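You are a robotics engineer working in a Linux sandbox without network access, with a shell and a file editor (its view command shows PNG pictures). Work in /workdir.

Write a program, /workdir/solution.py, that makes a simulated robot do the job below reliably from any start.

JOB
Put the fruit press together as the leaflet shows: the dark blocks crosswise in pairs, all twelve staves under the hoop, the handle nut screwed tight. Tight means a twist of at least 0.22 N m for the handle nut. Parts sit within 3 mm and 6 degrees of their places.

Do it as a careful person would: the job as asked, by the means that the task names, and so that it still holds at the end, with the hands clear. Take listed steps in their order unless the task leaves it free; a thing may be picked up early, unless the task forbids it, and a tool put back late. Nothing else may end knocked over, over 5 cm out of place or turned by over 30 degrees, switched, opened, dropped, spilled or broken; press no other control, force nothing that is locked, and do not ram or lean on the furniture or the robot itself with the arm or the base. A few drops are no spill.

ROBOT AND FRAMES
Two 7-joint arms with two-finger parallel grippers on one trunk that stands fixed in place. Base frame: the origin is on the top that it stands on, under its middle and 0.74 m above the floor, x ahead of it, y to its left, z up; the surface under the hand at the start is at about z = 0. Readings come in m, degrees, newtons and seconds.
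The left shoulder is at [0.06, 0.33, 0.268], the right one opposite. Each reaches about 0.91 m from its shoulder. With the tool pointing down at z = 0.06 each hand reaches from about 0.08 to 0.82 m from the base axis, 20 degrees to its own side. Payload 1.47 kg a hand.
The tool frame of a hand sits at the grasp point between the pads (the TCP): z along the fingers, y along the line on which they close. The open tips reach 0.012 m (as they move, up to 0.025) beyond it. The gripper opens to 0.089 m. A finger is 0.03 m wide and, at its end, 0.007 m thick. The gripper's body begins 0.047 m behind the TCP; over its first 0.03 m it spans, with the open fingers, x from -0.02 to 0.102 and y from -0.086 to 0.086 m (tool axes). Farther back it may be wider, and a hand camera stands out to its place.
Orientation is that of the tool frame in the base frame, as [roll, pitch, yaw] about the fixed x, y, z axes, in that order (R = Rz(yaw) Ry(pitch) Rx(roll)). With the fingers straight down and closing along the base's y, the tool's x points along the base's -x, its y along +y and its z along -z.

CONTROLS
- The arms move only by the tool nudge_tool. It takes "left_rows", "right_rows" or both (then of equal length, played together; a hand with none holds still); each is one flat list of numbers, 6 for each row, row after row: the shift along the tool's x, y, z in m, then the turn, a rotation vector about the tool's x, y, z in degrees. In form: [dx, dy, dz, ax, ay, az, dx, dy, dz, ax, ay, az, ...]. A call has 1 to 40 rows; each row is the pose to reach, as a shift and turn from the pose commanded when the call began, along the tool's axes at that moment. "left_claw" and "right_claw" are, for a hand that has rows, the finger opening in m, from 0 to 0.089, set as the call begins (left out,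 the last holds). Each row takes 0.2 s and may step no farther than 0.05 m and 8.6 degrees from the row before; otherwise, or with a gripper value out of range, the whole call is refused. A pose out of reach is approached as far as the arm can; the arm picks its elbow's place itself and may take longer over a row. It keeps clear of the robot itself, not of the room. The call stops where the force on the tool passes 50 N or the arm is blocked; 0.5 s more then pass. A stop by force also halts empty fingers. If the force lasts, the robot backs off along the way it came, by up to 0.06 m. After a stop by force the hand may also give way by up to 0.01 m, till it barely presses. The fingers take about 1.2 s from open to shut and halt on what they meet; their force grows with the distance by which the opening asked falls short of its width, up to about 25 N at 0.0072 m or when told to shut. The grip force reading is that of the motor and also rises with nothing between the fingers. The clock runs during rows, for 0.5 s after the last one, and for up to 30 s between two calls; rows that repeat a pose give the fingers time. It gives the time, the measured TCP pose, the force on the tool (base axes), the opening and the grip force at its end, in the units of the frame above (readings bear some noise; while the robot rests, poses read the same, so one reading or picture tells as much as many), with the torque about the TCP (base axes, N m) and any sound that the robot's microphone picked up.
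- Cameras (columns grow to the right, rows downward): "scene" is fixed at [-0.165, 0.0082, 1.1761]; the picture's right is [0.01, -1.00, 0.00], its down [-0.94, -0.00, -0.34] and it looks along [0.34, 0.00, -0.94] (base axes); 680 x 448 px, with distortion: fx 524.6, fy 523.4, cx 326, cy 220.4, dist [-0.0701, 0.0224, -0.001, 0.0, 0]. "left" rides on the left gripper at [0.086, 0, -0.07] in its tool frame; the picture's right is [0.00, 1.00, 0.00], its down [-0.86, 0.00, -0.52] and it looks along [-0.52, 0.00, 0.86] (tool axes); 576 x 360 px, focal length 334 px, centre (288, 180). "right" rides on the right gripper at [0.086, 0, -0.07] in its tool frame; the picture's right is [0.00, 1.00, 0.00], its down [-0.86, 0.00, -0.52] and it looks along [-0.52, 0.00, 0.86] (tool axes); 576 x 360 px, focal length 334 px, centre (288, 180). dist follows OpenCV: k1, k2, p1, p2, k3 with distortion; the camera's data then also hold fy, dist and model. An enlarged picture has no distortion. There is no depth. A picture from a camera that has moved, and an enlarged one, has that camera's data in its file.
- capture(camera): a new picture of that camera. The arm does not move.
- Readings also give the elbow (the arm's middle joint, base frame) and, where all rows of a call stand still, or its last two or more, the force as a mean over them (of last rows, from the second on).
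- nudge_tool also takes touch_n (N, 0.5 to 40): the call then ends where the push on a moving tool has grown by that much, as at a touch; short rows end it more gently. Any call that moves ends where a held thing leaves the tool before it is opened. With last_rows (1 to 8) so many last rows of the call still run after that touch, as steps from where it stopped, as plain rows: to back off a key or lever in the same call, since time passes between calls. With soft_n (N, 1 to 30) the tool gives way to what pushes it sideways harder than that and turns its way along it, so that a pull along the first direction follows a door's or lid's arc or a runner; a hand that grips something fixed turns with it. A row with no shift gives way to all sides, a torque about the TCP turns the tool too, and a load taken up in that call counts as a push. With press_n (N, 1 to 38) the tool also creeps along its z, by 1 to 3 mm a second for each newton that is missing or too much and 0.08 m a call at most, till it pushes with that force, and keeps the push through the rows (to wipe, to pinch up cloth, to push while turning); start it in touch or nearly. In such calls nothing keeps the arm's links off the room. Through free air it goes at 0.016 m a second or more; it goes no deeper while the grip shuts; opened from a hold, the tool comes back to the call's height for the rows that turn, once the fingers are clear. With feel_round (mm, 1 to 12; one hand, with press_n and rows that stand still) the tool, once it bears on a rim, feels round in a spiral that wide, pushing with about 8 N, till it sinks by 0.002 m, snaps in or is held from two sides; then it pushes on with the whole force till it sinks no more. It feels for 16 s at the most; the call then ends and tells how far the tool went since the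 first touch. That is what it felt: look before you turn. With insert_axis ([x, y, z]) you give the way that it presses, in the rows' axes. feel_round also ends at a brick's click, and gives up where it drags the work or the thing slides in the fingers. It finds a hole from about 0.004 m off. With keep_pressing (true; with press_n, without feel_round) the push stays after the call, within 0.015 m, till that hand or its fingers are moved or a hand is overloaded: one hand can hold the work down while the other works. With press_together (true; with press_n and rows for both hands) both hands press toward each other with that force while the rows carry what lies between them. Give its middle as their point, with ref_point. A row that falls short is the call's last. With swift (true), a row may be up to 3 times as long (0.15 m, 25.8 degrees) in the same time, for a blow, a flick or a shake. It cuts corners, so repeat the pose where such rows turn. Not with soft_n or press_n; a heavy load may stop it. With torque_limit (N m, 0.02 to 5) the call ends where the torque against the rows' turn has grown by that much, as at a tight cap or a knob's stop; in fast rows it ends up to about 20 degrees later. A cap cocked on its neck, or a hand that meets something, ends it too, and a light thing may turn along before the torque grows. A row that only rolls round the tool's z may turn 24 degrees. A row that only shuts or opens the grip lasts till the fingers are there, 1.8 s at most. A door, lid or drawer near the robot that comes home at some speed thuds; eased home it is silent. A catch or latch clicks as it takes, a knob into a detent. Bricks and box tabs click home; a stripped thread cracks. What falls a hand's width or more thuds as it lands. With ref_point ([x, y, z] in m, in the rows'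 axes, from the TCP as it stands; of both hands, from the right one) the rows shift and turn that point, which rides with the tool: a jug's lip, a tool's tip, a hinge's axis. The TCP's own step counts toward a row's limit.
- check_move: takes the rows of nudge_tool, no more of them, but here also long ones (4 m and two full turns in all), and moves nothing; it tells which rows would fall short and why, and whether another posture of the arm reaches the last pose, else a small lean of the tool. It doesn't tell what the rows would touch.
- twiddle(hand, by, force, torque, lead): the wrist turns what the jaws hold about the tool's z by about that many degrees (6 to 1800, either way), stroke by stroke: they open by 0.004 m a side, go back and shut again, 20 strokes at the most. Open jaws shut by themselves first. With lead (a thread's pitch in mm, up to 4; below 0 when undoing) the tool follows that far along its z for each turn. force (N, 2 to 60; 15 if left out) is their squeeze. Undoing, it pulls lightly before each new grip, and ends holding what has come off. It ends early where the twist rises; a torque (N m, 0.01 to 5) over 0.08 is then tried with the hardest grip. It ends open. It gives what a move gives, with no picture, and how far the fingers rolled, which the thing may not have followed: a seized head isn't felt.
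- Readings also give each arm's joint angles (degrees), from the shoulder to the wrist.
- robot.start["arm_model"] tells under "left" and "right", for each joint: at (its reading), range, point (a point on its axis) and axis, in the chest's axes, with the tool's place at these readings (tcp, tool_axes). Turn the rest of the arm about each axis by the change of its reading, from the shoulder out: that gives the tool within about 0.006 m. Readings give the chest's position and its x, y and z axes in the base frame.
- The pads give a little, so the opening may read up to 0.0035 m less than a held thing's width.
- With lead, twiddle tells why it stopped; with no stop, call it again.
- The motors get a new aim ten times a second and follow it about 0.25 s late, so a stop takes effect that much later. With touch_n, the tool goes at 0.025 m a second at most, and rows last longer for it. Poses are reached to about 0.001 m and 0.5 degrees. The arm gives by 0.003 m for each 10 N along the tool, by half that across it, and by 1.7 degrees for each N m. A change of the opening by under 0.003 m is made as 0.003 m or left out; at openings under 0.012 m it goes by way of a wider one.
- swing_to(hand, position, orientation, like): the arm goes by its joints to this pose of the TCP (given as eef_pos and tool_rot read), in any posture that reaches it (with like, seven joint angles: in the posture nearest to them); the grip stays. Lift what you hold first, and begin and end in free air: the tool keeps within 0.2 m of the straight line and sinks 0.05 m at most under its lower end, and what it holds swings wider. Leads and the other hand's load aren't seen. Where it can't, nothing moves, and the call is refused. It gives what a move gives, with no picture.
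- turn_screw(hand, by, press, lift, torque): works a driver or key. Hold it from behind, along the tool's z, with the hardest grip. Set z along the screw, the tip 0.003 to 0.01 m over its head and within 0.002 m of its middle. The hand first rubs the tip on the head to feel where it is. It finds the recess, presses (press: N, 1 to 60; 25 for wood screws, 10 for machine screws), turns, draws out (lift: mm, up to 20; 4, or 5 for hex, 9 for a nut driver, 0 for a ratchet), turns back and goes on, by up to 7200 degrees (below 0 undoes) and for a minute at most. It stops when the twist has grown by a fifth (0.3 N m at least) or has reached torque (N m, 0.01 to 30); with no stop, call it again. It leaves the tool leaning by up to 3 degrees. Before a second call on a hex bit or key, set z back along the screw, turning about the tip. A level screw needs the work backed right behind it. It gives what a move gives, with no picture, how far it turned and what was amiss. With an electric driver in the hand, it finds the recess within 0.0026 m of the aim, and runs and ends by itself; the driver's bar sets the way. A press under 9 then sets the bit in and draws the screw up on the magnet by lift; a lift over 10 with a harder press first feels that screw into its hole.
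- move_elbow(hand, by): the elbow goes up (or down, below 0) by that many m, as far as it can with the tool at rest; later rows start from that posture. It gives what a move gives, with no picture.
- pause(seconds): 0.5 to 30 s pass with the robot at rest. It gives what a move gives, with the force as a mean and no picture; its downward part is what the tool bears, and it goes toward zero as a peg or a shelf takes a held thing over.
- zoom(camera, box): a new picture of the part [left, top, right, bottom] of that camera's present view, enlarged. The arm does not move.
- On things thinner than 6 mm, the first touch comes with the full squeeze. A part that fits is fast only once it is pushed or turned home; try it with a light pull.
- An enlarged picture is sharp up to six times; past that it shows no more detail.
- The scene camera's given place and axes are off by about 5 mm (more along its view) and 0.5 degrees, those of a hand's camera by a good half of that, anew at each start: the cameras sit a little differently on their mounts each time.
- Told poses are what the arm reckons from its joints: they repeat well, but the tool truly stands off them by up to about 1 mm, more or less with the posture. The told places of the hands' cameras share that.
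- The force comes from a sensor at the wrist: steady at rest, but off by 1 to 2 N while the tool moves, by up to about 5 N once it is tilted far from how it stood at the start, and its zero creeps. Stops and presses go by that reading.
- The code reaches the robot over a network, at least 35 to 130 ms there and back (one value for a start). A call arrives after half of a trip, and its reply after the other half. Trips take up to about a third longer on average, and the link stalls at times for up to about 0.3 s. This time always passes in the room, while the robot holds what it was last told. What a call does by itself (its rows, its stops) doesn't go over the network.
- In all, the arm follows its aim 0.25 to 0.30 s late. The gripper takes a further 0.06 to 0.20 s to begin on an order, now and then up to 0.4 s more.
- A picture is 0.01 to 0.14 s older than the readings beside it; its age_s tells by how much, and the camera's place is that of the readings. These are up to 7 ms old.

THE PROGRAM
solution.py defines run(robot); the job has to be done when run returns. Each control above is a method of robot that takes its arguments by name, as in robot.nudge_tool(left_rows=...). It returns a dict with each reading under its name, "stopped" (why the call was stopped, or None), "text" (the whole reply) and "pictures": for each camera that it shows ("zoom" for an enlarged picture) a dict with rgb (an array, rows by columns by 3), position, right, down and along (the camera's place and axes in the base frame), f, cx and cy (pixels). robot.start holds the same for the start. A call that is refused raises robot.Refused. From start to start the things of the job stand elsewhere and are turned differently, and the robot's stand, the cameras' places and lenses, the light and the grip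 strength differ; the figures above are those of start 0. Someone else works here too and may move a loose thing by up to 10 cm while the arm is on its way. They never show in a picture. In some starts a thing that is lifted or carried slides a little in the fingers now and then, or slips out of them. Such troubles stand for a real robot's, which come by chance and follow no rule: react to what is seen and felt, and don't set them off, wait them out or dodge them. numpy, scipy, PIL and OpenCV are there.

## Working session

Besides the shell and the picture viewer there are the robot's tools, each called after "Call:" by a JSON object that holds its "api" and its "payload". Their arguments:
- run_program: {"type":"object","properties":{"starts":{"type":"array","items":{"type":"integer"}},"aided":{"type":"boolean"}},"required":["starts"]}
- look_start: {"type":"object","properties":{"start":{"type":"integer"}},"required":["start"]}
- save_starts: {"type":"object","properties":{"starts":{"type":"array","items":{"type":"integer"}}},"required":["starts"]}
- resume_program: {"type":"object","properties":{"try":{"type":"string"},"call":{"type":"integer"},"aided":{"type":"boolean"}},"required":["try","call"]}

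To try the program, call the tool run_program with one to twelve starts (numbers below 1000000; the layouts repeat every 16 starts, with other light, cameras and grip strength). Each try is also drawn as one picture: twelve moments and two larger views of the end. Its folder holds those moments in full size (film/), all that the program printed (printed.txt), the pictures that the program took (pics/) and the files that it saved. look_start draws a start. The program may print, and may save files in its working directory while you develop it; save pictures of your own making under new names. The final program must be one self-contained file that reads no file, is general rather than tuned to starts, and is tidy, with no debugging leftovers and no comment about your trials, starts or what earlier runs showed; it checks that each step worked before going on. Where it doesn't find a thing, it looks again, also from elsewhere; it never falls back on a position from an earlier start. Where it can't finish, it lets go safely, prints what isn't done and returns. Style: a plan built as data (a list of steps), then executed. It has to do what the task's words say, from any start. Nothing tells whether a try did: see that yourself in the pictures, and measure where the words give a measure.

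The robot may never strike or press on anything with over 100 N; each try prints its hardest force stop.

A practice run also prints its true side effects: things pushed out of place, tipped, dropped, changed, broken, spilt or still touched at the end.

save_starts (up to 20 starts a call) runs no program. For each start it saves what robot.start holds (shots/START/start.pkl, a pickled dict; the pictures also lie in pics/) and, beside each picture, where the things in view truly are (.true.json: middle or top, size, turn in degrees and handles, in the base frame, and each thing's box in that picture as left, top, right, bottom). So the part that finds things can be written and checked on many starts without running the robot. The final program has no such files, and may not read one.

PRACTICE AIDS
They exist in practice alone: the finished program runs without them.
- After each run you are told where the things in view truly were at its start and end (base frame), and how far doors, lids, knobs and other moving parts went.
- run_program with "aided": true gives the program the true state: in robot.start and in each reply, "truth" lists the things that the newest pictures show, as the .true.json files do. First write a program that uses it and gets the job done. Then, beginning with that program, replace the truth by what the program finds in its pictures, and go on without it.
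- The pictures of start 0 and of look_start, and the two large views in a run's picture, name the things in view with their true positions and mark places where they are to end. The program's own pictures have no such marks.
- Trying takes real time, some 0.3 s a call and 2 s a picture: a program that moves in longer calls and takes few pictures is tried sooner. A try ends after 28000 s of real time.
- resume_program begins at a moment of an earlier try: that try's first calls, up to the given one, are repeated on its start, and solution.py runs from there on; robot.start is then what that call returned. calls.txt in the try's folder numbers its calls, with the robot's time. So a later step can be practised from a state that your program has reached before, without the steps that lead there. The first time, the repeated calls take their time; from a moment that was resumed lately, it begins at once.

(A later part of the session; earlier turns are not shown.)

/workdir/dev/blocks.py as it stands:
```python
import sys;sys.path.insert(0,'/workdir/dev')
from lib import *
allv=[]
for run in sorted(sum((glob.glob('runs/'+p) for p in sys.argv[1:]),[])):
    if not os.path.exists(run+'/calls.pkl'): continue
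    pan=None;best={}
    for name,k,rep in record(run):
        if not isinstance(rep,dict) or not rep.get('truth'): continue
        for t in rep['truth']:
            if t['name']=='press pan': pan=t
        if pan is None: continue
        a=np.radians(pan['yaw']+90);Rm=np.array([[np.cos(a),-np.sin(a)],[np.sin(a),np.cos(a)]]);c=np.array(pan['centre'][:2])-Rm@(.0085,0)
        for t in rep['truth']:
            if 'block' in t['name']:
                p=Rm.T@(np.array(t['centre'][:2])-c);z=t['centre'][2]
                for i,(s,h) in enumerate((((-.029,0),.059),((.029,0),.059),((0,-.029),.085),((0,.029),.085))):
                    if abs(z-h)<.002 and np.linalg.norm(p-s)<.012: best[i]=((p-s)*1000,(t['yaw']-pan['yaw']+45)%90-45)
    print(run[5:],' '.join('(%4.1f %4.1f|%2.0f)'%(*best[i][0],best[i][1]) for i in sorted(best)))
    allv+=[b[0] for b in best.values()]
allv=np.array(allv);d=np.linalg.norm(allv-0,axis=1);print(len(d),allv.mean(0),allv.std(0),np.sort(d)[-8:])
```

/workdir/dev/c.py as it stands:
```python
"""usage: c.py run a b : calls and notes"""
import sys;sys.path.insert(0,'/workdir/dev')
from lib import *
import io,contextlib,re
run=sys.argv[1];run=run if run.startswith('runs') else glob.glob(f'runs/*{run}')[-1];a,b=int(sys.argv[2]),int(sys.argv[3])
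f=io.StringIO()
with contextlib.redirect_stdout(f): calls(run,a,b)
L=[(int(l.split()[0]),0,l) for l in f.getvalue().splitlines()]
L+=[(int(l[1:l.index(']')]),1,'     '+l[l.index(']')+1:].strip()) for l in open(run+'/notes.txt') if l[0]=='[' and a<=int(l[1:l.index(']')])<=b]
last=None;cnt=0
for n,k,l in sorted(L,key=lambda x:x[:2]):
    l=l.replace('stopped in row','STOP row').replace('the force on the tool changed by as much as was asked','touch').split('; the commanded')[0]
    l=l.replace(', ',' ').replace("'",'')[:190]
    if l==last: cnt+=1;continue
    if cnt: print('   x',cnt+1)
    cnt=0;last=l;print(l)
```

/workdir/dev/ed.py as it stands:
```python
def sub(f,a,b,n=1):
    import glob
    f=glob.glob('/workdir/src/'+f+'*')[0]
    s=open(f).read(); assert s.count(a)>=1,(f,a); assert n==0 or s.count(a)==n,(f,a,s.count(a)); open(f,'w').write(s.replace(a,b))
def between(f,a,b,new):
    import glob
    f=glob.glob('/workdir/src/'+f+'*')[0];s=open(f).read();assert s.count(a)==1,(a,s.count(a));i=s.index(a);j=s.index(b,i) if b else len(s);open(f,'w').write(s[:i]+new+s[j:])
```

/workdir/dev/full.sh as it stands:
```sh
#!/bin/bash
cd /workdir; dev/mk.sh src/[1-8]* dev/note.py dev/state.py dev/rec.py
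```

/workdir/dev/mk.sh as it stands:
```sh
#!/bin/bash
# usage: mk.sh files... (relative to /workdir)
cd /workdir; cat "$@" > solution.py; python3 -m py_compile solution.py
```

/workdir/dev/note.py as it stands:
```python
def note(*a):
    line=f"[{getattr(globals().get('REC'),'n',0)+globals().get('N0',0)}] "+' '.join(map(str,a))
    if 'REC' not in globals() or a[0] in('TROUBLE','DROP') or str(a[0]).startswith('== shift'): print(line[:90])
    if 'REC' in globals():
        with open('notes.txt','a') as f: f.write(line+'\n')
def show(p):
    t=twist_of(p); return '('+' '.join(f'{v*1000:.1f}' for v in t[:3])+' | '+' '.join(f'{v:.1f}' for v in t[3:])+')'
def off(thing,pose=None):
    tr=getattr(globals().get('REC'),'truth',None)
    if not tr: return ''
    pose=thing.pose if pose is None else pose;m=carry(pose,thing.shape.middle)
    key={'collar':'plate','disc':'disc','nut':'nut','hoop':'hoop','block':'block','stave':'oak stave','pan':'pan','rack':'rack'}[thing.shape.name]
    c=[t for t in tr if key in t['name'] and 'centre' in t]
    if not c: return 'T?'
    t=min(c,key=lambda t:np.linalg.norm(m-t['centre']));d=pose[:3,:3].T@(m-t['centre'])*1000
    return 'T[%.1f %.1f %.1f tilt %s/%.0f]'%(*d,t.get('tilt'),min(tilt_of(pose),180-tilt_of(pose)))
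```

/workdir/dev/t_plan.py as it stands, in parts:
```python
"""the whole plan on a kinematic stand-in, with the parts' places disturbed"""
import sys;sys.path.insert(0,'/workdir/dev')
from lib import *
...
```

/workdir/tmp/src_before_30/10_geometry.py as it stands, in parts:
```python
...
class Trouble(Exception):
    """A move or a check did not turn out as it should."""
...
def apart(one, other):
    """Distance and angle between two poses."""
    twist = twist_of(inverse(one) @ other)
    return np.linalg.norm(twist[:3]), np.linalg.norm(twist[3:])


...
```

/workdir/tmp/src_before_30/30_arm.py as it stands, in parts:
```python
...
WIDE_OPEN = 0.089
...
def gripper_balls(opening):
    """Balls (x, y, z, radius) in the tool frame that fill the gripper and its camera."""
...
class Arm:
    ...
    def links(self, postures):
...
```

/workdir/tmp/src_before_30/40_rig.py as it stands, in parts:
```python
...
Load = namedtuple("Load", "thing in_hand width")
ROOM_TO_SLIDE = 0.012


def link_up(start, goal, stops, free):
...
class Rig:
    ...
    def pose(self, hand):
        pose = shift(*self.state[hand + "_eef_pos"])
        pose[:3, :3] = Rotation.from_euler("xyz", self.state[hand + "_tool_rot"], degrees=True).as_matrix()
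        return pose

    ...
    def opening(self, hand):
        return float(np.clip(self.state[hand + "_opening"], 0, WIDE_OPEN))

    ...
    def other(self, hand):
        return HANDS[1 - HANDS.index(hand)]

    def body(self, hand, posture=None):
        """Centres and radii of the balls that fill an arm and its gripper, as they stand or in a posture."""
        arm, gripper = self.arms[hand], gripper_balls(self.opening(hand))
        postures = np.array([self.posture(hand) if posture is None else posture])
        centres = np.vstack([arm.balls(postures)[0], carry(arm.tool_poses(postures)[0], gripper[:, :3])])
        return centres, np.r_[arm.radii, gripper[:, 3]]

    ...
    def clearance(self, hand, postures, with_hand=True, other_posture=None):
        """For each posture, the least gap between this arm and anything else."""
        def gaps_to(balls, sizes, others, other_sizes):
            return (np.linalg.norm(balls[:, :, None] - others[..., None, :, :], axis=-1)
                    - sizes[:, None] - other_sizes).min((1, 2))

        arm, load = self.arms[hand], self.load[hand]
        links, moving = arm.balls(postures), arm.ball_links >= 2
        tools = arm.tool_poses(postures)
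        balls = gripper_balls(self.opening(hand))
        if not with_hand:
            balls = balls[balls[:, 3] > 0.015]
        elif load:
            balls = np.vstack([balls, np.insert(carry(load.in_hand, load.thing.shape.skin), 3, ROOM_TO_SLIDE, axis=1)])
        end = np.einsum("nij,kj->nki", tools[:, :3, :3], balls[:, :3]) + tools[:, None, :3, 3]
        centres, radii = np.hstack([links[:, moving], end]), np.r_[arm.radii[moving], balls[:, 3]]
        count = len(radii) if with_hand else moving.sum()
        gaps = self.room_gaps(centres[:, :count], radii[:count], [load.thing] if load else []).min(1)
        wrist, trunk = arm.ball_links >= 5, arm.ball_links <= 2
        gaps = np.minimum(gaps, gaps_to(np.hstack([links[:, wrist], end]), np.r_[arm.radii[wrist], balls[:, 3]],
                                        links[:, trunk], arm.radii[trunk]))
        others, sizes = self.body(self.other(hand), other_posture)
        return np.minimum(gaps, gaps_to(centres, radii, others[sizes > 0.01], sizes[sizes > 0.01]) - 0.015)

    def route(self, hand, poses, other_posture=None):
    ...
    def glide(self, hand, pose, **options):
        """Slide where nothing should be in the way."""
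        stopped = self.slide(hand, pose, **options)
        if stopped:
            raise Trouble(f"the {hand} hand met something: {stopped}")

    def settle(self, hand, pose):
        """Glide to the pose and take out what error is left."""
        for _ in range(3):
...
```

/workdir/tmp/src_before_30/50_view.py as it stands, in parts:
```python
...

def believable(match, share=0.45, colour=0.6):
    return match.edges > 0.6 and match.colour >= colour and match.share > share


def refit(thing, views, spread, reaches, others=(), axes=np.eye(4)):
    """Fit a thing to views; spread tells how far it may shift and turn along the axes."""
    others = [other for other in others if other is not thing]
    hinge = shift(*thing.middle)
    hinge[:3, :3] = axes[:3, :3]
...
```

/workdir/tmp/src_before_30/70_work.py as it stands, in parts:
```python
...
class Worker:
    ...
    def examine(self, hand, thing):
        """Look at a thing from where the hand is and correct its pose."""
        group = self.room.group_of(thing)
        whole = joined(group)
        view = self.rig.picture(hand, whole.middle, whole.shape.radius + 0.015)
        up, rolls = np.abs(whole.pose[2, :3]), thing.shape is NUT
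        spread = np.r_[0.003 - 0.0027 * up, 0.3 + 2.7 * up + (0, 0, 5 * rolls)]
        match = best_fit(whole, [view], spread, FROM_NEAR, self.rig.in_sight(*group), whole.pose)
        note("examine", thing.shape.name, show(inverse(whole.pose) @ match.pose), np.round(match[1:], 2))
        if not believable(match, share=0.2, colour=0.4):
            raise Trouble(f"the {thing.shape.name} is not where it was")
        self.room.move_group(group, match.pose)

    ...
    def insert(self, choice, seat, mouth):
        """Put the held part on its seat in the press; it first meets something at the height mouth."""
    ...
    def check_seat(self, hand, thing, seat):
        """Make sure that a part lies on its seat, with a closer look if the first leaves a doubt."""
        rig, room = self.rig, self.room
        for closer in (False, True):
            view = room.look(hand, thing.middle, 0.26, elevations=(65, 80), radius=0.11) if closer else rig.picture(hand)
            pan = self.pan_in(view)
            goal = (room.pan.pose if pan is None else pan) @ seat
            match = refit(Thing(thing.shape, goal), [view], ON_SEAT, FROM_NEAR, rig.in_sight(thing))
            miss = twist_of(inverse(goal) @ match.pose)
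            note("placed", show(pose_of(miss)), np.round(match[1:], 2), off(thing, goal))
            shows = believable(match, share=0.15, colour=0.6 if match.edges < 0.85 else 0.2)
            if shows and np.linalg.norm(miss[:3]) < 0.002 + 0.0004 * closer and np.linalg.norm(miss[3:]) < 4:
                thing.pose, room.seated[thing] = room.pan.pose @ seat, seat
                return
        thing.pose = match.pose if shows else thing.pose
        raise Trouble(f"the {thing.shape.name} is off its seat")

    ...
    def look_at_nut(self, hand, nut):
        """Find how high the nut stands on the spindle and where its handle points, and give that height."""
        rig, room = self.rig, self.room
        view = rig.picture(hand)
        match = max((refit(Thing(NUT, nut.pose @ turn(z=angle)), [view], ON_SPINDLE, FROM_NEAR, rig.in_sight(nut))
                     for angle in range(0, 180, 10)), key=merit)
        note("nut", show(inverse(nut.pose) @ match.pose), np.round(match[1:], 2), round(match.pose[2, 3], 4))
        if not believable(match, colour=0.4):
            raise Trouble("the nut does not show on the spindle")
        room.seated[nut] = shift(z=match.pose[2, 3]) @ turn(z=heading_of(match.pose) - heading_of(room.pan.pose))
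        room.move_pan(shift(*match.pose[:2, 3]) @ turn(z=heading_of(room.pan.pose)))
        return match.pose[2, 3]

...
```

```bash
cd /workdir; cat > tmp/e.py <<'E'
import sys;sys.path.insert(0,'/workdir/dev')
from ed import *
sub('40','ROOM_TO_SLIDE = 0.012\n','ROOM_TO_SLIDE = 0.012\nROOM_TO_OWN_BASE = 0.02\n')
sub('40','''        """For each posture, the least gap between this arm and anything else."""''',
'''        """For each posture, the least gap between this arm and anything else.

        Without with_hand, the gripper counts as wide open, and only against the robot itself.
        """''')
sub('40','''        balls = gripper_balls(self.opening(hand))
        if not with_hand:
            balls = balls[balls[:, 3] > 0.015]
        elif load:
''','''        balls = gripper_balls(self.opening(hand) if with_hand else WIDE_OPEN)
        if with_hand and load:
''')
sub('40','''        gaps = np.minimum(gaps, gaps_to(np.hstack([links[:, wrist], end]), np.r_[arm.radii[wrist], balls[:, 3]],
                                        links[:, trunk], arm.radii[trunk]))
        others, sizes = self.body(self.other(hand), other_posture)
        return np.minimum(gaps, gaps_to(centres, radii, others[sizes > 0.01], sizes[sizes > 0.01]) - 0.015)
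''','''        gaps = np.minimum(gaps, gaps_to(np.hstack([links[:, wrist], end]), np.r_[arm.radii[wrist], balls[:, 3] + ROOM_TO_OWN_BASE],
                                        links[:, trunk], arm.radii[trunk]))
        others, sizes = self.body(self.other(hand), other_posture)
        bulky = (radii > 0.01) | with_hand
        return np.minimum(gaps, gaps_to(centres[:, bulky], radii[bulky], others[sizes > 0.01], sizes[sizes > 0.01]) - 0.015)
''')
sub('40','''            raise Trouble(f"the {hand} hand met something: {stopped}")
''','''            raise Trouble(f"the {hand} hand met something: {stopped}")
        if apart(self.pose(hand), pose)[0] > 0.01:
            raise Trouble(f"the {hand} hand fell short")
''')
sub('50','''def believable(match, share=0.45, colour=0.6):
    return match.edges > 0.6 and match.colour >= colour and match.share > share
''','''def believable(match, share=0.45, colour=0.6):
    return match.edges > 0.6 and match.colour >= colour and match.share > share


def confirmed(match, share, colour):
    """Whether a thing shows where it is expected. There, clear edges make up for colours that shine or shade has spoilt."""
    return believable(match, share, colour if match.edges < 0.85 else 0.2)
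''')
sub('70','if not believable(match, share=0.2, colour=0.4):','if not confirmed(match, share=0.2, colour=0.4):')
sub('70','shows = believable(match, share=0.15, colour=0.6 if match.edges < 0.85 else 0.2)','shows = confirmed(match, share=0.15, colour=0.6)')
sub('70','if not believable(match, colour=0.4):','if not confirmed(match, share=0.45, colour=0.4):')
E
python3 tmp/e.py; export OMP_NUM_THREADS=1 OPENBLAS_NUM_THREADS=1; (timeout 560 python3 dev/t_plan.py "[2,7,0,1,3,4,5,6]" 0 0 > tmp/p0.txt 2>&1 &  timeout 560 python3 dev/t_plan.py "[11,13,8,9,10,12,14,15]" 0 0 > tmp/p1.txt 2>&1; wait); cat tmp/p0.txt tmp/p1.txt | cut -c1-400
```

```text
2 0 ok 59 | dl1.0/0 bl0.3/0 bl0.8/1 bl2.2/4 br2.9/3 cl0.8/0 hr0.9/0 [== shift nut left 2.08 2 3  ] nl0.9/0
7 0 ok 59 | dl0.9/0 bl0.8/0 br1.2/0 bl1.3/3 bl2.7/3 cl0.8/2 hr0.4/0 [== shift nut right 2.21 2 3  ] nr0.3/0
0 0 ok 63 | dl0.8/0 bl0.4/0 bl0.9/1 bl1.1/1 [== shift block left 3.2 7 17  ] bl0.7/0 cl1.1/2 hl1.0/0 [== shift nut right 0.91 0 3  ] nr0.4/0
1 0 ok 54 | dl0.8/0 bl0.3/0 bl0.5/1 bl0.6/1 bl1.6/3 cl0.9/2 hr0.9/0 [== shift nut right 0.58 0 10  ] [== shift nut right 0.38 0 3  ] nr0.4/0
3 0 ok 57 | dl1.1/0 bl0.3/0 bl0.8/1 br1.0/0 br0.5/1 cl0.8/0 hl0.9/0 [== shift nut right 1.67 2 3  ] nr0.4/0
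4 0 ok 55 | dl1.1/0 bl0.7/1 bl1.5/1 bl2.6/3 bl3.2/3 cl0.8/2 hl0.5/0 [== shift nut left 1.09 2 3  ] nr1.5/0
5 0 ok 54 | dl0.8/0 bl0.6/0 bl0.9/1 bl0.8/3 bl1.1/0 cl0.2/0 hr0.5/1 [== shift nut right 0.41 0 10  ] [== shift nut right 1.12 0 3  ] nr0.3/0
6 0 ok 62 | dl0.8/0 bl0.6/1 bl0.6/0 bl0.8/1 cr1.1/1 hr1.5/0 [== shift nut right 1.55 2 3  ] nr0.4/0
11 0 ok 83 | dl0.8/0 bl0.5/0 bl1.0/1 bl1.4/0 bl1.9/3 cr1.1/1 hl1.0/0 [== shift nut right 1.05 2 3  ] nr0.4/0
13 0 ok 77 | dr0.9/0 br0.4/0 bl0.9/0 bl0.6/1 bl1.6/0 cr2.6/1 hl0.4/0 [== shift nut left 1.86 2 3  ] nr0.7/0
8 0 ok 60 | dl0.9/0 bl0.5/0 bl0.6/1 bl0.9/3 [== shift block left 3.61 16 17  ] bl0.6/1 cl0.5/1 hl0.3/0 [== shift nut right 2.97 6 10  ] [== shift nut right 0.88 2 3  ] nl1.1/0
9 0 ok 53 | dl1.1/0 bl0.4/0 bl0.8/1 bl0.9/0 bl0.9/3 cl0.6/1 hl0.3/0 [== shift nut left 2.26 2 3  ] nr0.8/0
10 0 ok 70 | dl0.8/0 bl0.9/1 br1.0/1 br0.8/1 br1.1/2 cr0.3/0 hr1.2/1 [== shift nut right 0.6 0 10  ] [== shift nut right 0.41 0 3  ] nr0.5/0
12 0 ok 85 | dr0.9/0 bl0.9/1 bl0.6/0 bl0.7/1 bl4.0/4 cr2.6/1 hl0.3/0 [== shift nut left 0.86 0 10  ] [== shift nut right 2.63 2 3  ] nr1.1/0
14 0 ok 58 | dr1.0/1 br0.6/2 bl1.0/0 bl0.5/1 bl0.5/0 cl0.7/1 hr0.9/0 [== shift nut right 0.63 0 3  ] nr0.4/0
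```

```bash
cd /workdir; export OMP_NUM_THREADS=1 OPENBLAS_NUM_THREADS=1; (python3 dev/t_plan.py "[15,0,2,4,6,8,10,12,14]" 31 0.1 > tmp/p0.txt 2>&1 &  python3 dev/t_plan.py "[1,3,5,7,9,11,13,15]" 31 0.1 > tmp/p1.txt 2>&1; wait); cat tmp/p0.txt tmp/p1.txt | cut -c1-400
```

```text
Still running in the background as job /tmp/bash_jobs.1000/879404dbbc91 (pid 8273).
```

```bash
cd /workdir; cat tmp/p0.txt tmp/p1.txt | cut -c1-400
```

```text
15 31 ok 71 | dl0.8/0 bl0.6/1 bl0.9/1 bl0.8/3 br1.2/1 cr0.6/1 hl0.3/0 [== shift nut right 0.9 0 3  ] nr0.3/0
0 31 ok 50 | dl0.8/0 bl0.4/0 bl0.6/1 bl1.1/1 bl2.0/3 cl1.1/1 hr0.5/0 [== shift nut right 0.6 0 3  ] nr0.5/0
2 31 ok 56 | dl1.0/0 bl0.3/0 bl0.6/1 bl1.0/2 bl1.4/2 cl0.3/0 hr0.9/0 [== shift nut right 1.27 9 10  ] [== shift nut right 0.54 0 3  ] nl0.8/0
4 31 ok 61 | dl1.0/0 bl0.8/1 bl2.6/1 [== shift block left 1.9 7 17  ] bl0.6/1 [== shift block left 0.76 2 17  ] bl0.8/1 cl0.6/1 hl0.5/0 [== shift nut left 1.07 0 3  ] nl1.2/0
6 31 ok 66 | dl0.8/0 bl0.5/0 bl0.5/1 bl0.6/0 bl0.7/1 cr1.0/1 hl1.2/0 [== shift nut right 0.91 0 10  ] [== shift nut right 0.63 2 3  ] nr0.4/0
8 31 ok 53 | dl0.9/0 bl0.3/0 bl0.8/0 bl1.6/3 bl2.2/3 cl0.5/1 hl0.3/0 [== shift nut left 1.61 0 10  ] [== shift nut left 2.56 2 3  ] nl0.9/0
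10 31 ok 75 | dl0.8/0 bl0.7/0 br1.0/1 br0.5/0 br0.8/0 cr0.3/0 hr0.7/1 [== shift nut right 0.63 1 10  ] [== shift nut right 0.69 0 3  ] nr0.3/0
12 31 ok 64 | dl1.3/1 bl0.4/0 bl0.7/1 bl0.6/1 bl1.4/3 cl1.3/2 hl0.5/0 [== shift nut left 0.69 0 10  ] [== shift nut left 0.61 1 3  ] nl0.3/0
14 31 ok 74 | dr0.8/0 br0.6/2 bl1.0/1 bl0.4/0 bl0.4/1 cr0.8/0 hl0.5/0 [== shift nut right 0.95 0 3  ] nr0.3/0
1 31 ok 80 | dl0.8/0 bl0.4/0 bl0.6/1 bl0.8/1 [== shift block left 2.67 7 17  ] bl0.8/0 cr1.0/1 hl0.4/0 [== shift nut right 0.78 0 10  ] [== shift nut right 0.75 0 3  ] nr0.3/0
3 31 ok 70 | dl1.1/0 bl0.4/0 bl1.0/1 br1.0/0 cr0.6/1 hl0.5/0 [== shift nut right 2.16 2 3  ] nr0.4/0
5 31 ok 68 | dl0.8/0 bl0.6/1 bl0.6/0 bl0.7/1 br1.1/1 cr0.6/0 hl0.3/0 [== shift nut right 2.37 2 3  ] nr0.3/0
7 31 ok 52 | dl0.9/0 bl0.7/0 bl1.3/1 bl0.9/3 bl3.1/3 cl0.3/0 hr0.5/0 [== shift nut right 0.83 2 3  ] nr0.4/0
9 31 ok 50 | dl1.0/0 bl0.4/0 bl0.8/1 bl0.7/0 bl0.8/3 cl0.3/0 hl0.4/0 [== shift nut left 1.74 2 3  ] nr0.7/0
11 31 ok 80 | dl0.8/0 bl0.4/0 bl0.6/0 bl1.0/1 bl2.0/3 cr1.0/1 hr1.0/0 [== shift nut right 0.57 1 10  ] [== shift nut right 0.82 2 3  ] nr0.4/0
13 31 ok 87 | dl1.1/1 bl0.3/0 bl0.6/1 bl0.6/0 bl2.2/1 cr1.3/1 hl0.4/0 [== shift nut right 1.96 2 3  ] nr0.4/0
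15 31 ok 74 | dl0.8/0 bl0.6/1 bl0.9/1 bl0.8/3 br1.2/1 cr0.6/1 hl0.3/0 [== shift nut right 0.9 0 3  ] nr0.3/0
```

```bash
cd /workdir; dev/full.sh; wc -l solution.py
```

```text
2005 solution.py
```

Call:
{"api": "run_program", "payload": {"starts": [72,73,74,76,82,87], "aided": true}}

```text
start 72: the program ran to its end; ended at 1343 s after 736 calls; force stops 0; side effects: none; picture: runs/030_start72/film.png
truly, at the start (base frame, m): press pan middle [0.368, 0.08, 0.068], turned -90.0 degrees; oak stave middle [0.466, 0.325, 0.056], turned -2.0 degrees; oak stave middle [0.465, 0.275, 0.056], turned -2.0 degrees; oak stave middle [0.464, 0.225, 0.056], turned -2.0 degrees; oak stave middle [0.522, 0.323, 0.056], turned -2.0 degrees; oak stave middle [0.521, 0.273, 0.056], turned -2.0 degrees; oak stave middle [0.52, 0.223, 0.056], turned -2.0 degrees; oak stave middle [0.438, -0.083, 0.056], turned 6.0 degrees; oak stave middle [0.443, -0.133, 0.056], turned 6.0 degrees; oak stave middle [0.448, -0.183, 0.056], turned 6.0 degrees; oak stave middle [0.493, -0.078, 0.056], turned 6.0 degrees; oak stave middle [0.498, -0.128, 0.056], turned 6.0 degrees; oak stave middle [0.503, -0.177, 0.056], turned 6.0 degrees; dark press block middle [0.457, 0.441, 0.013], turned 177.0 degrees; dark press block middle [0.104, 0.229, 0.013], turned 48.0 degrees; dark press block middle [0.601, 0.403, 0.013], turned 78.0 degrees
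truly, at the end (base frame, m): press pan middle [0.368, 0.08, 0.068], turned -90.0 degrees; oak stave middle [0.302, 0.113, 0.08], turned -30.0 degrees; oak stave middle [0.36, 0.147, 0.08], turned -90.0 degrees; oak stave middle [0.294, 0.08, 0.08], turned 0.0 degrees; oak stave middle [0.418, 0.047, 0.08], turned -30.0 degrees; oak stave middle [0.36, 0.013, 0.08], turned -90.0 degrees; oak stave middle [0.393, 0.022, 0.08], turned -60.0 degrees; oak stave middle [0.427, 0.08, 0.08], turned 0.0 degrees; oak stave middle [0.326, 0.022, 0.08], turned -120.0 degrees; oak stave middle [0.394, 0.138, 0.08], turned 60.0 degrees; oak stave middle [0.326, 0.138, 0.08], turned -60.0 degrees; oak stave middle [0.418, 0.113, 0.08], turned 30.0 degrees; dark press block middle [0.332, 0.08, 0.059], turned -90.0 degrees; dark press block middle [0.36, 0.109, 0.085], turned -180.0 degrees; dark press block middle [0.389, 0.08, 0.059], turned -90.0 degrees; dark press block middle [0.36, 0.053, 0.085], turned 0.0 degrees
[112] TROUBLE the block slipped out of the fingers
[121] == shift block left 2.14 15 17 (19.0 0.0 26.3 | -0.0 -125.0 -0.0) (482.0 482.3 0.0 |
[195] == shift block left 3.61 16 17 (-13.3 0.0 32.0 | 0.0 145.0 0.0) (140.0 89.4 0.0 | 0.
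[550] == shift nut right 2.62 6 10 (-17.1 2.3 22.0 | -80.9 46.7 -46.7) (178.0 -128.6 15.0 
[571] == shift nut right 0.84 2 3 (-22.8 0.0 22.5 | 160.4 -0.0 81.7) (177.7 -106.3 3.3 | -
The handle nut is down and bore a twist of 0.42 N m.
The press is put together.
calls 736 real 2383 cpu 187

start 73: the program ran to its end; ended at 1277 s after 681 calls; force stops 0; side effects: none; picture: runs/030_start73/film.png
truly, at the start (base frame, m): press pan middle [0.368, 0.13, 0.068], turned -90.0 degrees; oak stave middle [0.457, 0.375, 0.056], turned 0.0 degrees; oak stave middle [0.457, 0.325, 0.056], turned 0.0 degrees; oak stave middle [0.457, 0.275, 0.056], turned 0.0 degrees; oak stave middle [0.513, 0.375, 0.056], turned 0.0 degrees; oak stave middle [0.513, 0.325, 0.056], turned 0.0 degrees; oak stave middle [0.513, 0.275, 0.056], turned 0.0 degrees; oak stave middle [0.475, -0.021, 0.056], turned -10.0 degrees; oak stave middle [0.466, -0.07, 0.056], turned -10.0 degrees; oak stave middle [0.457, -0.119, 0.056], turned -10.0 degrees; oak stave middle [0.53, -0.031, 0.056], turned -10.0 degrees; oak stave middle [0.521, -0.08, 0.056], turned -10.0 degrees; oak stave middle [0.512, -0.129, 0.056], turned -10.0 degrees; dark press block middle [0.587, 0.416, 0.013], turned -124.0 degrees; dark press block middle [0.385, 0.452, 0.013], turned 103.0 degrees; dark press block middle [0.445, 0.541, 0.013], turned 12.0 degrees
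truly, at the end (base frame, m): press pan middle [0.369, 0.13, 0.068], turned -90.0 degrees; oak stave middle [0.418, 0.097, 0.08], turned -30.0 degrees; oak stave middle [0.36, 0.063, 0.08], turned -90.0 degrees; oak stave middle [0.293, 0.13, 0.08], turned 0.0 degrees; oak stave middle [0.427, 0.13, 0.08], turned 0.0 degrees; oak stave middle [0.393, 0.072, 0.08], turned -60.0 degrees; oak stave middle [0.361, 0.197, 0.08], turned 90.0 degrees; oak stave middle [0.418, 0.164, 0.08], turned 30.0 degrees; oak stave middle [0.302, 0.164, 0.08], turned -30.0 degrees; oak stave middle [0.326, 0.072, 0.08], turned -120.0 degrees; oak stave middle [0.327, 0.188, 0.08], turned -60.0 degrees; oak stave middle [0.302, 0.097, 0.08], turned 30.0 degrees; oak stave middle [0.394, 0.188, 0.08], turned 60.0 degrees; dark press block middle [0.361, 0.102, 0.085], turned 0.0 degrees; dark press block middle [0.389, 0.13, 0.059], turned 90.0 degrees; dark press block middle [0.331, 0.13, 0.059], turned -90.0 degrees
[502] == shift nut left 1.93 2 3 (-22.8 0.0 22.5 | 160.4 -0.0 81.7) (367.7 -273.3 3.3 | 16
The handle nut is down and bore a twist of 0.46 N m.
The press is put together.
calls 681 real 2323 cpu 174

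start 74: the program ran to its end; ended at 36 s after 22 calls; force stops 0; side effects: none; picture: runs/030_start74/film.png
truly, at the start (base frame, m): press pan middle [0.368, -0.27, 0.068], turned -90.0 degrees; oak stave middle [0.469, -0.026, 0.056], turned 1.0 degrees; oak stave middle [0.47, -0.076, 0.056], turned 1.0 degrees; oak stave middle [0.471, -0.126, 0.056], turned 1.0 degrees; oak stave middle [0.525, -0.024, 0.056], turned 1.0 degrees; oak stave middle [0.526, -0.074, 0.056], turned 1.0 degrees; oak stave middle [0.527, -0.124, 0.056], turned 1.0 degrees; oak stave middle [0.353, -0.424, 0.056], turned 7.0 degrees; oak stave middle [0.358, -0.474, 0.056], turned 7.0 degrees; oak stave middle [0.364, -0.524, 0.056], turned 7.0 degrees; oak stave middle [0.408, -0.418, 0.056], turned 7.0 degrees; oak stave middle [0.414, -0.468, 0.056], turned 7.0 degrees; oak stave middle [0.42, -0.517, 0.056], turned 7.0 degrees; dark press block middle [0.404, 0.159, 0.013], turned -103.0 degrees; dark press block middle [0.394, -0.015, 0.013], turned 56.0 degrees; dark press block middle [0.14, 0.061, 0.013], turned 34.0 degrees
truly, at the end (base frame, m): press pan middle [0.368, -0.27, 0.068], turned -90.0 degrees; oak stave middle [0.469, -0.026, 0.056], turned 1.0 degrees; oak stave middle [0.47, -0.076, 0.056], turned 1.0 degrees; oak stave middle [0.471, -0.126, 0.056], turned 1.0 degrees; oak stave middle [0.525, -0.024, 0.056], turned 1.0 degrees; oak stave middle [0.526, -0.074, 0.056], turned 1.0 degrees; oak stave middle [0.527, -0.124, 0.056], turned 1.0 degrees; oak stave middle [0.353, -0.424, 0.056], turned 7.0 degrees; oak stave middle [0.358, -0.474, 0.056], turned 7.0 degrees; oak stave middle [0.364, -0.524, 0.056], turned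 7.0 degrees; oak stave middle [0.408, -0.418, 0.056], turned 7.0 degrees; oak stave middle [0.414, -0.468, 0.056], turned 7.0 degrees; oak stave middle [0.42, -0.517, 0.056], turned 7.0 degrees; dark press block middle [0.404, 0.159, 0.013], turned -103.0 degrees; dark press block middle [0.394, -0.015, 0.013], turned 56.0 degrees; dark press block middle [0.14, 0.061, 0.013], turned 34.0 degrees
Could not find the pan and the parts: there is no room to park the right arm.
Not done: find the pan and the parts; put the oak disc on the spindle; lay a dark block on the disc (1 of 2); lay a dark block on the disc (2 of 2); lay a dark block crosswise on the first pair (1 of 2); lay a dark block crosswise on the first pair (2 of 2); put the red collar on the spindle; stand a stave in its slot (1 of 12); stand a stave in its slot (2 of 12); stand a stave in its slot (3 of 12); stand a stave in its slot (4 of 12); stand a stave in its slot (5 of 12); stand a stave in its slot (6 of 12); stand a stave in its slot (7 of 12); stand a stave in its slot (8 of 12); stand a stave in its slot (9 of 12); stand a stave in its slot (10 of 12); stand a stave in its slot (11 of 12); stand a stave in its slot (12 of 12); put the hoop over the staves; set the handle nut on the spindle; screw the handle nut tight; take the hands clear.
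calls 22 real 49 cpu 7

start 76: the program ran to its end; ended at 1278 s after 702 calls; force stops 0; side effects: none; picture: runs/030_start76/film.png
truly, at the start (base frame, m): press pan middle [0.318, 0.08, 0.068], turned -90.0 degrees; oak stave middle [0.374, 0.338, 0.056], turned -5.0 degrees; oak stave middle [0.37, 0.289, 0.056], turned -5.0 degrees; oak stave middle [0.366, 0.239, 0.056], turned -5.0 degrees; oak stave middle [0.43, 0.334, 0.056], turned -5.0 degrees; oak stave middle [0.426, 0.284, 0.056], turned -5.0 degrees; oak stave middle [0.421, 0.234, 0.056], turned -5.0 degrees; oak stave middle [0.411, -0.087, 0.056], turned -4.0 degrees; oak stave middle [0.408, -0.137, 0.056], turned -4.0 degrees; oak stave middle [0.404, -0.187, 0.056], turned -4.0 degrees; oak stave middle [0.467, -0.091, 0.056], turned -4.0 degrees; oak stave middle [0.464, -0.141, 0.056], turned -4.0 degrees; oak stave middle [0.46, -0.191, 0.056], turned -4.0 degrees; dark press block middle [0.491, 0.429, 0.013], turned -124.0 degrees; dark press block middle [0.392, 0.446, 0.013], turned 79.0 degrees; dark press block middle [0.285, 0.556, 0.013], turned -136.0 degrees
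truly, at the end (base frame, m): press pan middle [0.318, 0.08, 0.068], turned -90.0 degrees; oak stave middle [0.277, 0.022, 0.08], turned -121.0 degrees; oak stave middle [0.344, 0.138, 0.08], turned 60.0 degrees; oak stave middle [0.252, 0.113, 0.08], turned -30.0 degrees; oak stave middle [0.252, 0.047, 0.08], turned -151.0 degrees; oak stave middle [0.368, 0.114, 0.08], turned 30.0 degrees; oak stave middle [0.343, 0.022, 0.08], turned -60.0 degrees; oak stave middle [0.243, 0.08, 0.08], turned 0.0 degrees; oak stave middle [0.368, 0.047, 0.08], turned -30.0 degrees; oak stave middle [0.377, 0.08, 0.08], turned 0.0 degrees; oak stave middle [0.31, 0.013, 0.08], turned -90.0 degrees; oak stave middle [0.277, 0.138, 0.08], turned 120.0 degrees; oak stave middle [0.31, 0.147, 0.08], turned 90.0 degrees; dark press block middle [0.311, 0.11, 0.085], turned 0.0 degrees; dark press block middle [0.28, 0.08, 0.059], turned 90.0 degrees; dark press block middle [0.31, 0.052, 0.085], turned -1.0 degrees
[493] == shift nut right 3.03 9 10 (-17.1 -2.3 22.0 | 80.9 46.7 46.7) (295.4 -327.1 15.0 |
[501] TROUBLE the nut is not where it was
[508] == shift nut right 3.39 6 10 (-17.1 2.3 22.0 | -80.9 46.7 -46.7) (311.0 -325.5 15.0 
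[527] == shift nut right 0.57 0 3 (-21.6 0.0 23.4 | 0.0 135.0 0.0) (310.6 -303.5 3.3 | -21
The handle nut is down and bore a twist of 0.44 N m.
The press is put together.
calls 702 real 2370 cpu 205

start 82: the program ran to its end; ended at 1309 s after 712 calls; force stops 0; side effects: none; picture: runs/030_start82/film.png
truly, at the start (base frame, m): press pan middle [0.368, 0.08, 0.068], turned -90.0 degrees; oak stave middle [0.44, 0.367, 0.056], turned 9.0 degrees; oak stave middle [0.448, 0.317, 0.056], turned 9.0 degrees; oak stave middle [0.456, 0.268, 0.056], turned 9.0 degrees; oak stave middle [0.496, 0.375, 0.056], turned 9.0 degrees; oak stave middle [0.504, 0.326, 0.056], turned 9.0 degrees; oak stave middle [0.511, 0.277, 0.056], turned 9.0 degrees; oak stave middle [0.457, -0.071, 0.056], turned 2.0 degrees; oak stave middle [0.459, -0.121, 0.056], turned 2.0 degrees; oak stave middle [0.46, -0.171, 0.056], turned 2.0 degrees; oak stave middle [0.513, -0.07, 0.056], turned 2.0 degrees; oak stave middle [0.515, -0.12, 0.056], turned 2.0 degrees; oak stave middle [0.516, -0.17, 0.056], turned 2.0 degrees; dark press block middle [0.166, 0.464, 0.013], turned -145.0 degrees; dark press block middle [0.496, 0.498, 0.013], turned 16.0 degrees; dark press block middle [0.384, 0.452, 0.013], turned 91.0 degrees
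truly, at the end (base frame, m): press pan middle [0.368, 0.08, 0.068], turned -90.0 degrees; oak stave middle [0.302, 0.047, 0.08], turned 30.0 degrees; oak stave middle [0.326, 0.022, 0.08], turned -120.0 degrees; oak stave middle [0.293, 0.08, 0.08], turned 0.0 degrees; oak stave middle [0.427, 0.08, 0.08], turned 0.0 degrees; oak stave middle [0.36, 0.147, 0.08], turned 89.0 degrees; oak stave middle [0.393, 0.138, 0.08], turned 60.0 degrees; oak stave middle [0.418, 0.113, 0.08], turned 30.0 degrees; oak stave middle [0.326, 0.138, 0.08], turned -60.0 degrees; oak stave middle [0.418, 0.046, 0.08], turned -30.0 degrees; oak stave middle [0.394, 0.022, 0.08], turned -60.0 degrees; oak stave middle [0.302, 0.113, 0.08], turned -30.0 degrees; dark press block middle [0.36, 0.051, 0.085], turned 0.0 degrees; dark press block middle [0.331, 0.08, 0.059], turned -90.0 degrees; dark press block middle [0.39, 0.078, 0.059], turned 90.0 degrees; dark press block middle [0.362, 0.108, 0.085], turned 180.0 degrees
[107] TROUBLE the block is not where it was
[144] TROUBLE the block is not where it was
[547] == shift nut left 2.01 0 3 (-21.6 0.0 23.4 | 0.0 135.0 0.0) (158.6 -68.5 3.3 | -21.9
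The handle nut is down and bore a twist of 0.41 N m.
The press is put together.
calls 712 real 2353 cpu 174

start 87: the program ran to its end; ended at 1292 s after 704 calls; force stops 0; side effects: none; picture: runs/030_start87/film.png
truly, at the start (base frame, m): press pan middle [0.29, 0.138, 0.068], turned 179.0 degrees; oak stave middle [0.442, 0.302, 0.056], turned 0.0 degrees; oak stave middle [0.442, 0.252, 0.056], turned 0.0 degrees; oak stave middle [0.442, 0.202, 0.056], turned 0.0 degrees; oak stave middle [0.498, 0.302, 0.056], turned 0.0 degrees; oak stave middle [0.498, 0.252, 0.056], turned 0.0 degrees; oak stave middle [0.498, 0.202, 0.056], turned 0.0 degrees; oak stave middle [0.467, -0.031, 0.056], turned -9.0 degrees; oak stave middle [0.459, -0.081, 0.056], turned -9.0 degrees; oak stave middle [0.452, -0.13, 0.056], turned -9.0 degrees; oak stave middle [0.522, -0.04, 0.056], turned -9.0 degrees; oak stave middle [0.515, -0.089, 0.056], turned -9.0 degrees; oak stave middle [0.507, -0.139, 0.056], turned -9.0 degrees; dark press block middle [0.17, 0.339, 0.013], turned -76.0 degrees; dark press block middle [0.373, 0.386, 0.013], turned 27.0 degrees; dark press block middle [0.196, 0.477, 0.013], turned 113.0 degrees
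truly, at the end (base frame, m): press pan middle [0.29, 0.138, 0.068], turned 179.0 degrees; oak stave middle [0.324, 0.204, 0.08], turned 59.0 degrees; oak stave middle [0.29, 0.079, 0.08], turned -91.0 degrees; oak stave middle [0.347, 0.112, 0.08], turned -31.0 degrees; oak stave middle [0.348, 0.179, 0.08], turned 29.0 degrees; oak stave middle [0.357, 0.145, 0.08], turned -1.0 degrees; oak stave middle [0.322, 0.088, 0.08], turned -61.0 degrees; oak stave middle [0.256, 0.088, 0.08], turned 59.0 degrees; oak stave middle [0.231, 0.113, 0.08], turned 29.0 degrees; oak stave middle [0.223, 0.147, 0.08], turned -1.0 degrees; oak stave middle [0.29, 0.214, 0.08], turned 89.0 degrees; oak stave middle [0.258, 0.204, 0.08], turned -61.0 degrees; oak stave middle [0.233, 0.18, 0.08], turned 150.0 degrees; dark press block middle [0.262, 0.146, 0.085], turned -90.0 degrees; dark press block middle [0.29, 0.117, 0.059], turned 0.0 degrees; dark press block middle [0.319, 0.147, 0.085], turned 90.0 degrees
[531] == shift nut right 2.14 2 3 (-22.8 0.0 22.5 | 160.4 -0.0 81.7) (425.0 -275.1 3.3 | 1
The handle nut is down and bore a twist of 0.52 N m.
The press is put together.
calls 704 real 2340 cpu 174
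```

```bash
cd /workdir; cat runs/030_start74/notes.txt; python3 dev/c.py 030_start74 0 25 | cut -c1-200; ls runs/030_start74 runs/030_start74/pics; grep -h walls runs/*start{10,26,42,58}/notes.txt | cut -c1-120; python3 dev/blocks.py '030*'
```

```text
[0] STEP 0 find the pan and the parts 0
     STEP 0 find the pan and the parts 0
1 swing l  [0.4479 0.2199 0.4305] [-166.8 -6.8 -91.9] F [0.2 -0.3 -0.2] w 0.0889 2.4 
2 swing l  [0.3825 0.4203 0.3953] [179.8 -31.0 0.1] F [0.2 -0.1 -0.1] w 0.0889 4.4 
3 capture l
4 swing r  [0.4511 -0.3119 0.3797] [-168.9 -12.1 -93.2] F [-0.1 0.2 0.0] w 0.0889 6.6 
5 swing r  [0.3825 -0.0493 0.3954] [179.9 -30.9 0.1] F [0.0 0.2 -0.2] w 0.0889 8.4 
6 capture r
7 swing r  [0.3615 -0.0863 0.3731] [165.6 -8.7 42.1] F [-0.1 0.4 -0.2] w 0.0889 10.6 
8 swing r  [0.3247 -0.1082 0.3631] [179.4 5.5 84.2] F [-0.3 0.2 -0.3] w 0.0889 12.4 
9 swing r  [0.281 -0.1175 0.3697] [-165.7 -7.7 129.9] F [-0.2 -0.2 0.0] w 0.0889 14.1 
10 swing r  [0.2377 -0.1198 0.3956] [180.0 -31.1 179.8] F [-0.1 -0.2 0.1] w 0.0889 15.9 
11 capture r
12 swing r  [0.298 -0.1935 0.3762] [-160.7 -4.1 109.1] F [-0.1 0.1 -0.1] w 0.0889 18.1 
13 swing r  [0.3398 -0.2811 0.3697] [179.8 14.1 41.7] F [-0.1 -0.2 0.1] w 0.0889 20.0 
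14 swing r  [0.3605 -0.3738 0.3765] [160.8 -4.8 -24.1] F [0.0 0.5 -0.3] w 0.0889 21.9 
15 swing r  [0.3596 -0.4624 0.3956] [-179.9 -31.1 -90.3] F [0.3 -0.2 0.1] w 0.0889 23.9 
16 capture r
17 swing l  [0.3274 0.2378 0.3746] [179.6 -15.5 -89.2] F [0.2 0.1 0.0] w 0.0889 26.1 
18 swing l  [0.1872 0.1499 0.396] [179.8 -30.9 179.9] F [0.5 0.3 0.1] w 0.0889 28.0 
19 capture l
20 swing l  [0.3341 0.1505 0.3918] [179.9 -16.2 180.0] F [0.3 0.0 -0.4] w 0.0889 29.4 
21 capture l
22 swing l  [0.3195 0.2129 0.3797] [-179.8 -0.2 179.9] F [0.3 0.0 -0.1] w 0.0889 35.9 
runs/030_start74:
calls.pkl
calls.txt
film
film.png
notes.txt
pics
printed.txt
solution.py

runs/030_start74/pics:
000_left.json
000_left.png
000_right.json
000_right.png
000_scene.json
000_scene.png
003_left.json
003_left.png
007_right.json
007_right.png
013_right.json
013_right.png
020_right.json
020_right.png
023_left.json
023_left.png
026_left.json
026_left.png
[32] walls -0.907370357535909 0.785 [('pole', [0.0, 0.0], 0), ('pan', [0.36, -0.271], 0), ('leaflet', [0.577, -0.248], 2
030_start72 ( 1.5  0.0| 0) ( 0.5  0.0| 0) ( 0.5 -0.0| 0)
030_start73 (-0.5  0.0| 0) (-0.5  0.0| 0) ( 0.5  1.0| 0)
030_start74 
030_start76 (-0.5  0.0| 0) ( 0.5  1.0|-1) ( 1.5  1.0| 0)
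030_start82 ( 0.5  0.0| 0) ( 1.5 -2.0| 0) ( 0.5 -0.0| 0)
030_start87 ( 0.5  0.4| 1) ( 1.0  0.9| 1) (-1.0 -0.2| 1)
15 [0.4321 0.138 ] [0.7499 0.7129] [0.6174 1.0176 1.118  1.118  1.3143 1.5    1.8028 2.5   ]grep: runs/*start10/notes.txt: No such file or directory
grep: runs/*start26/notes.txt: No such file or directory
grep: runs/*start42/notes.txt: No such file or directory
```

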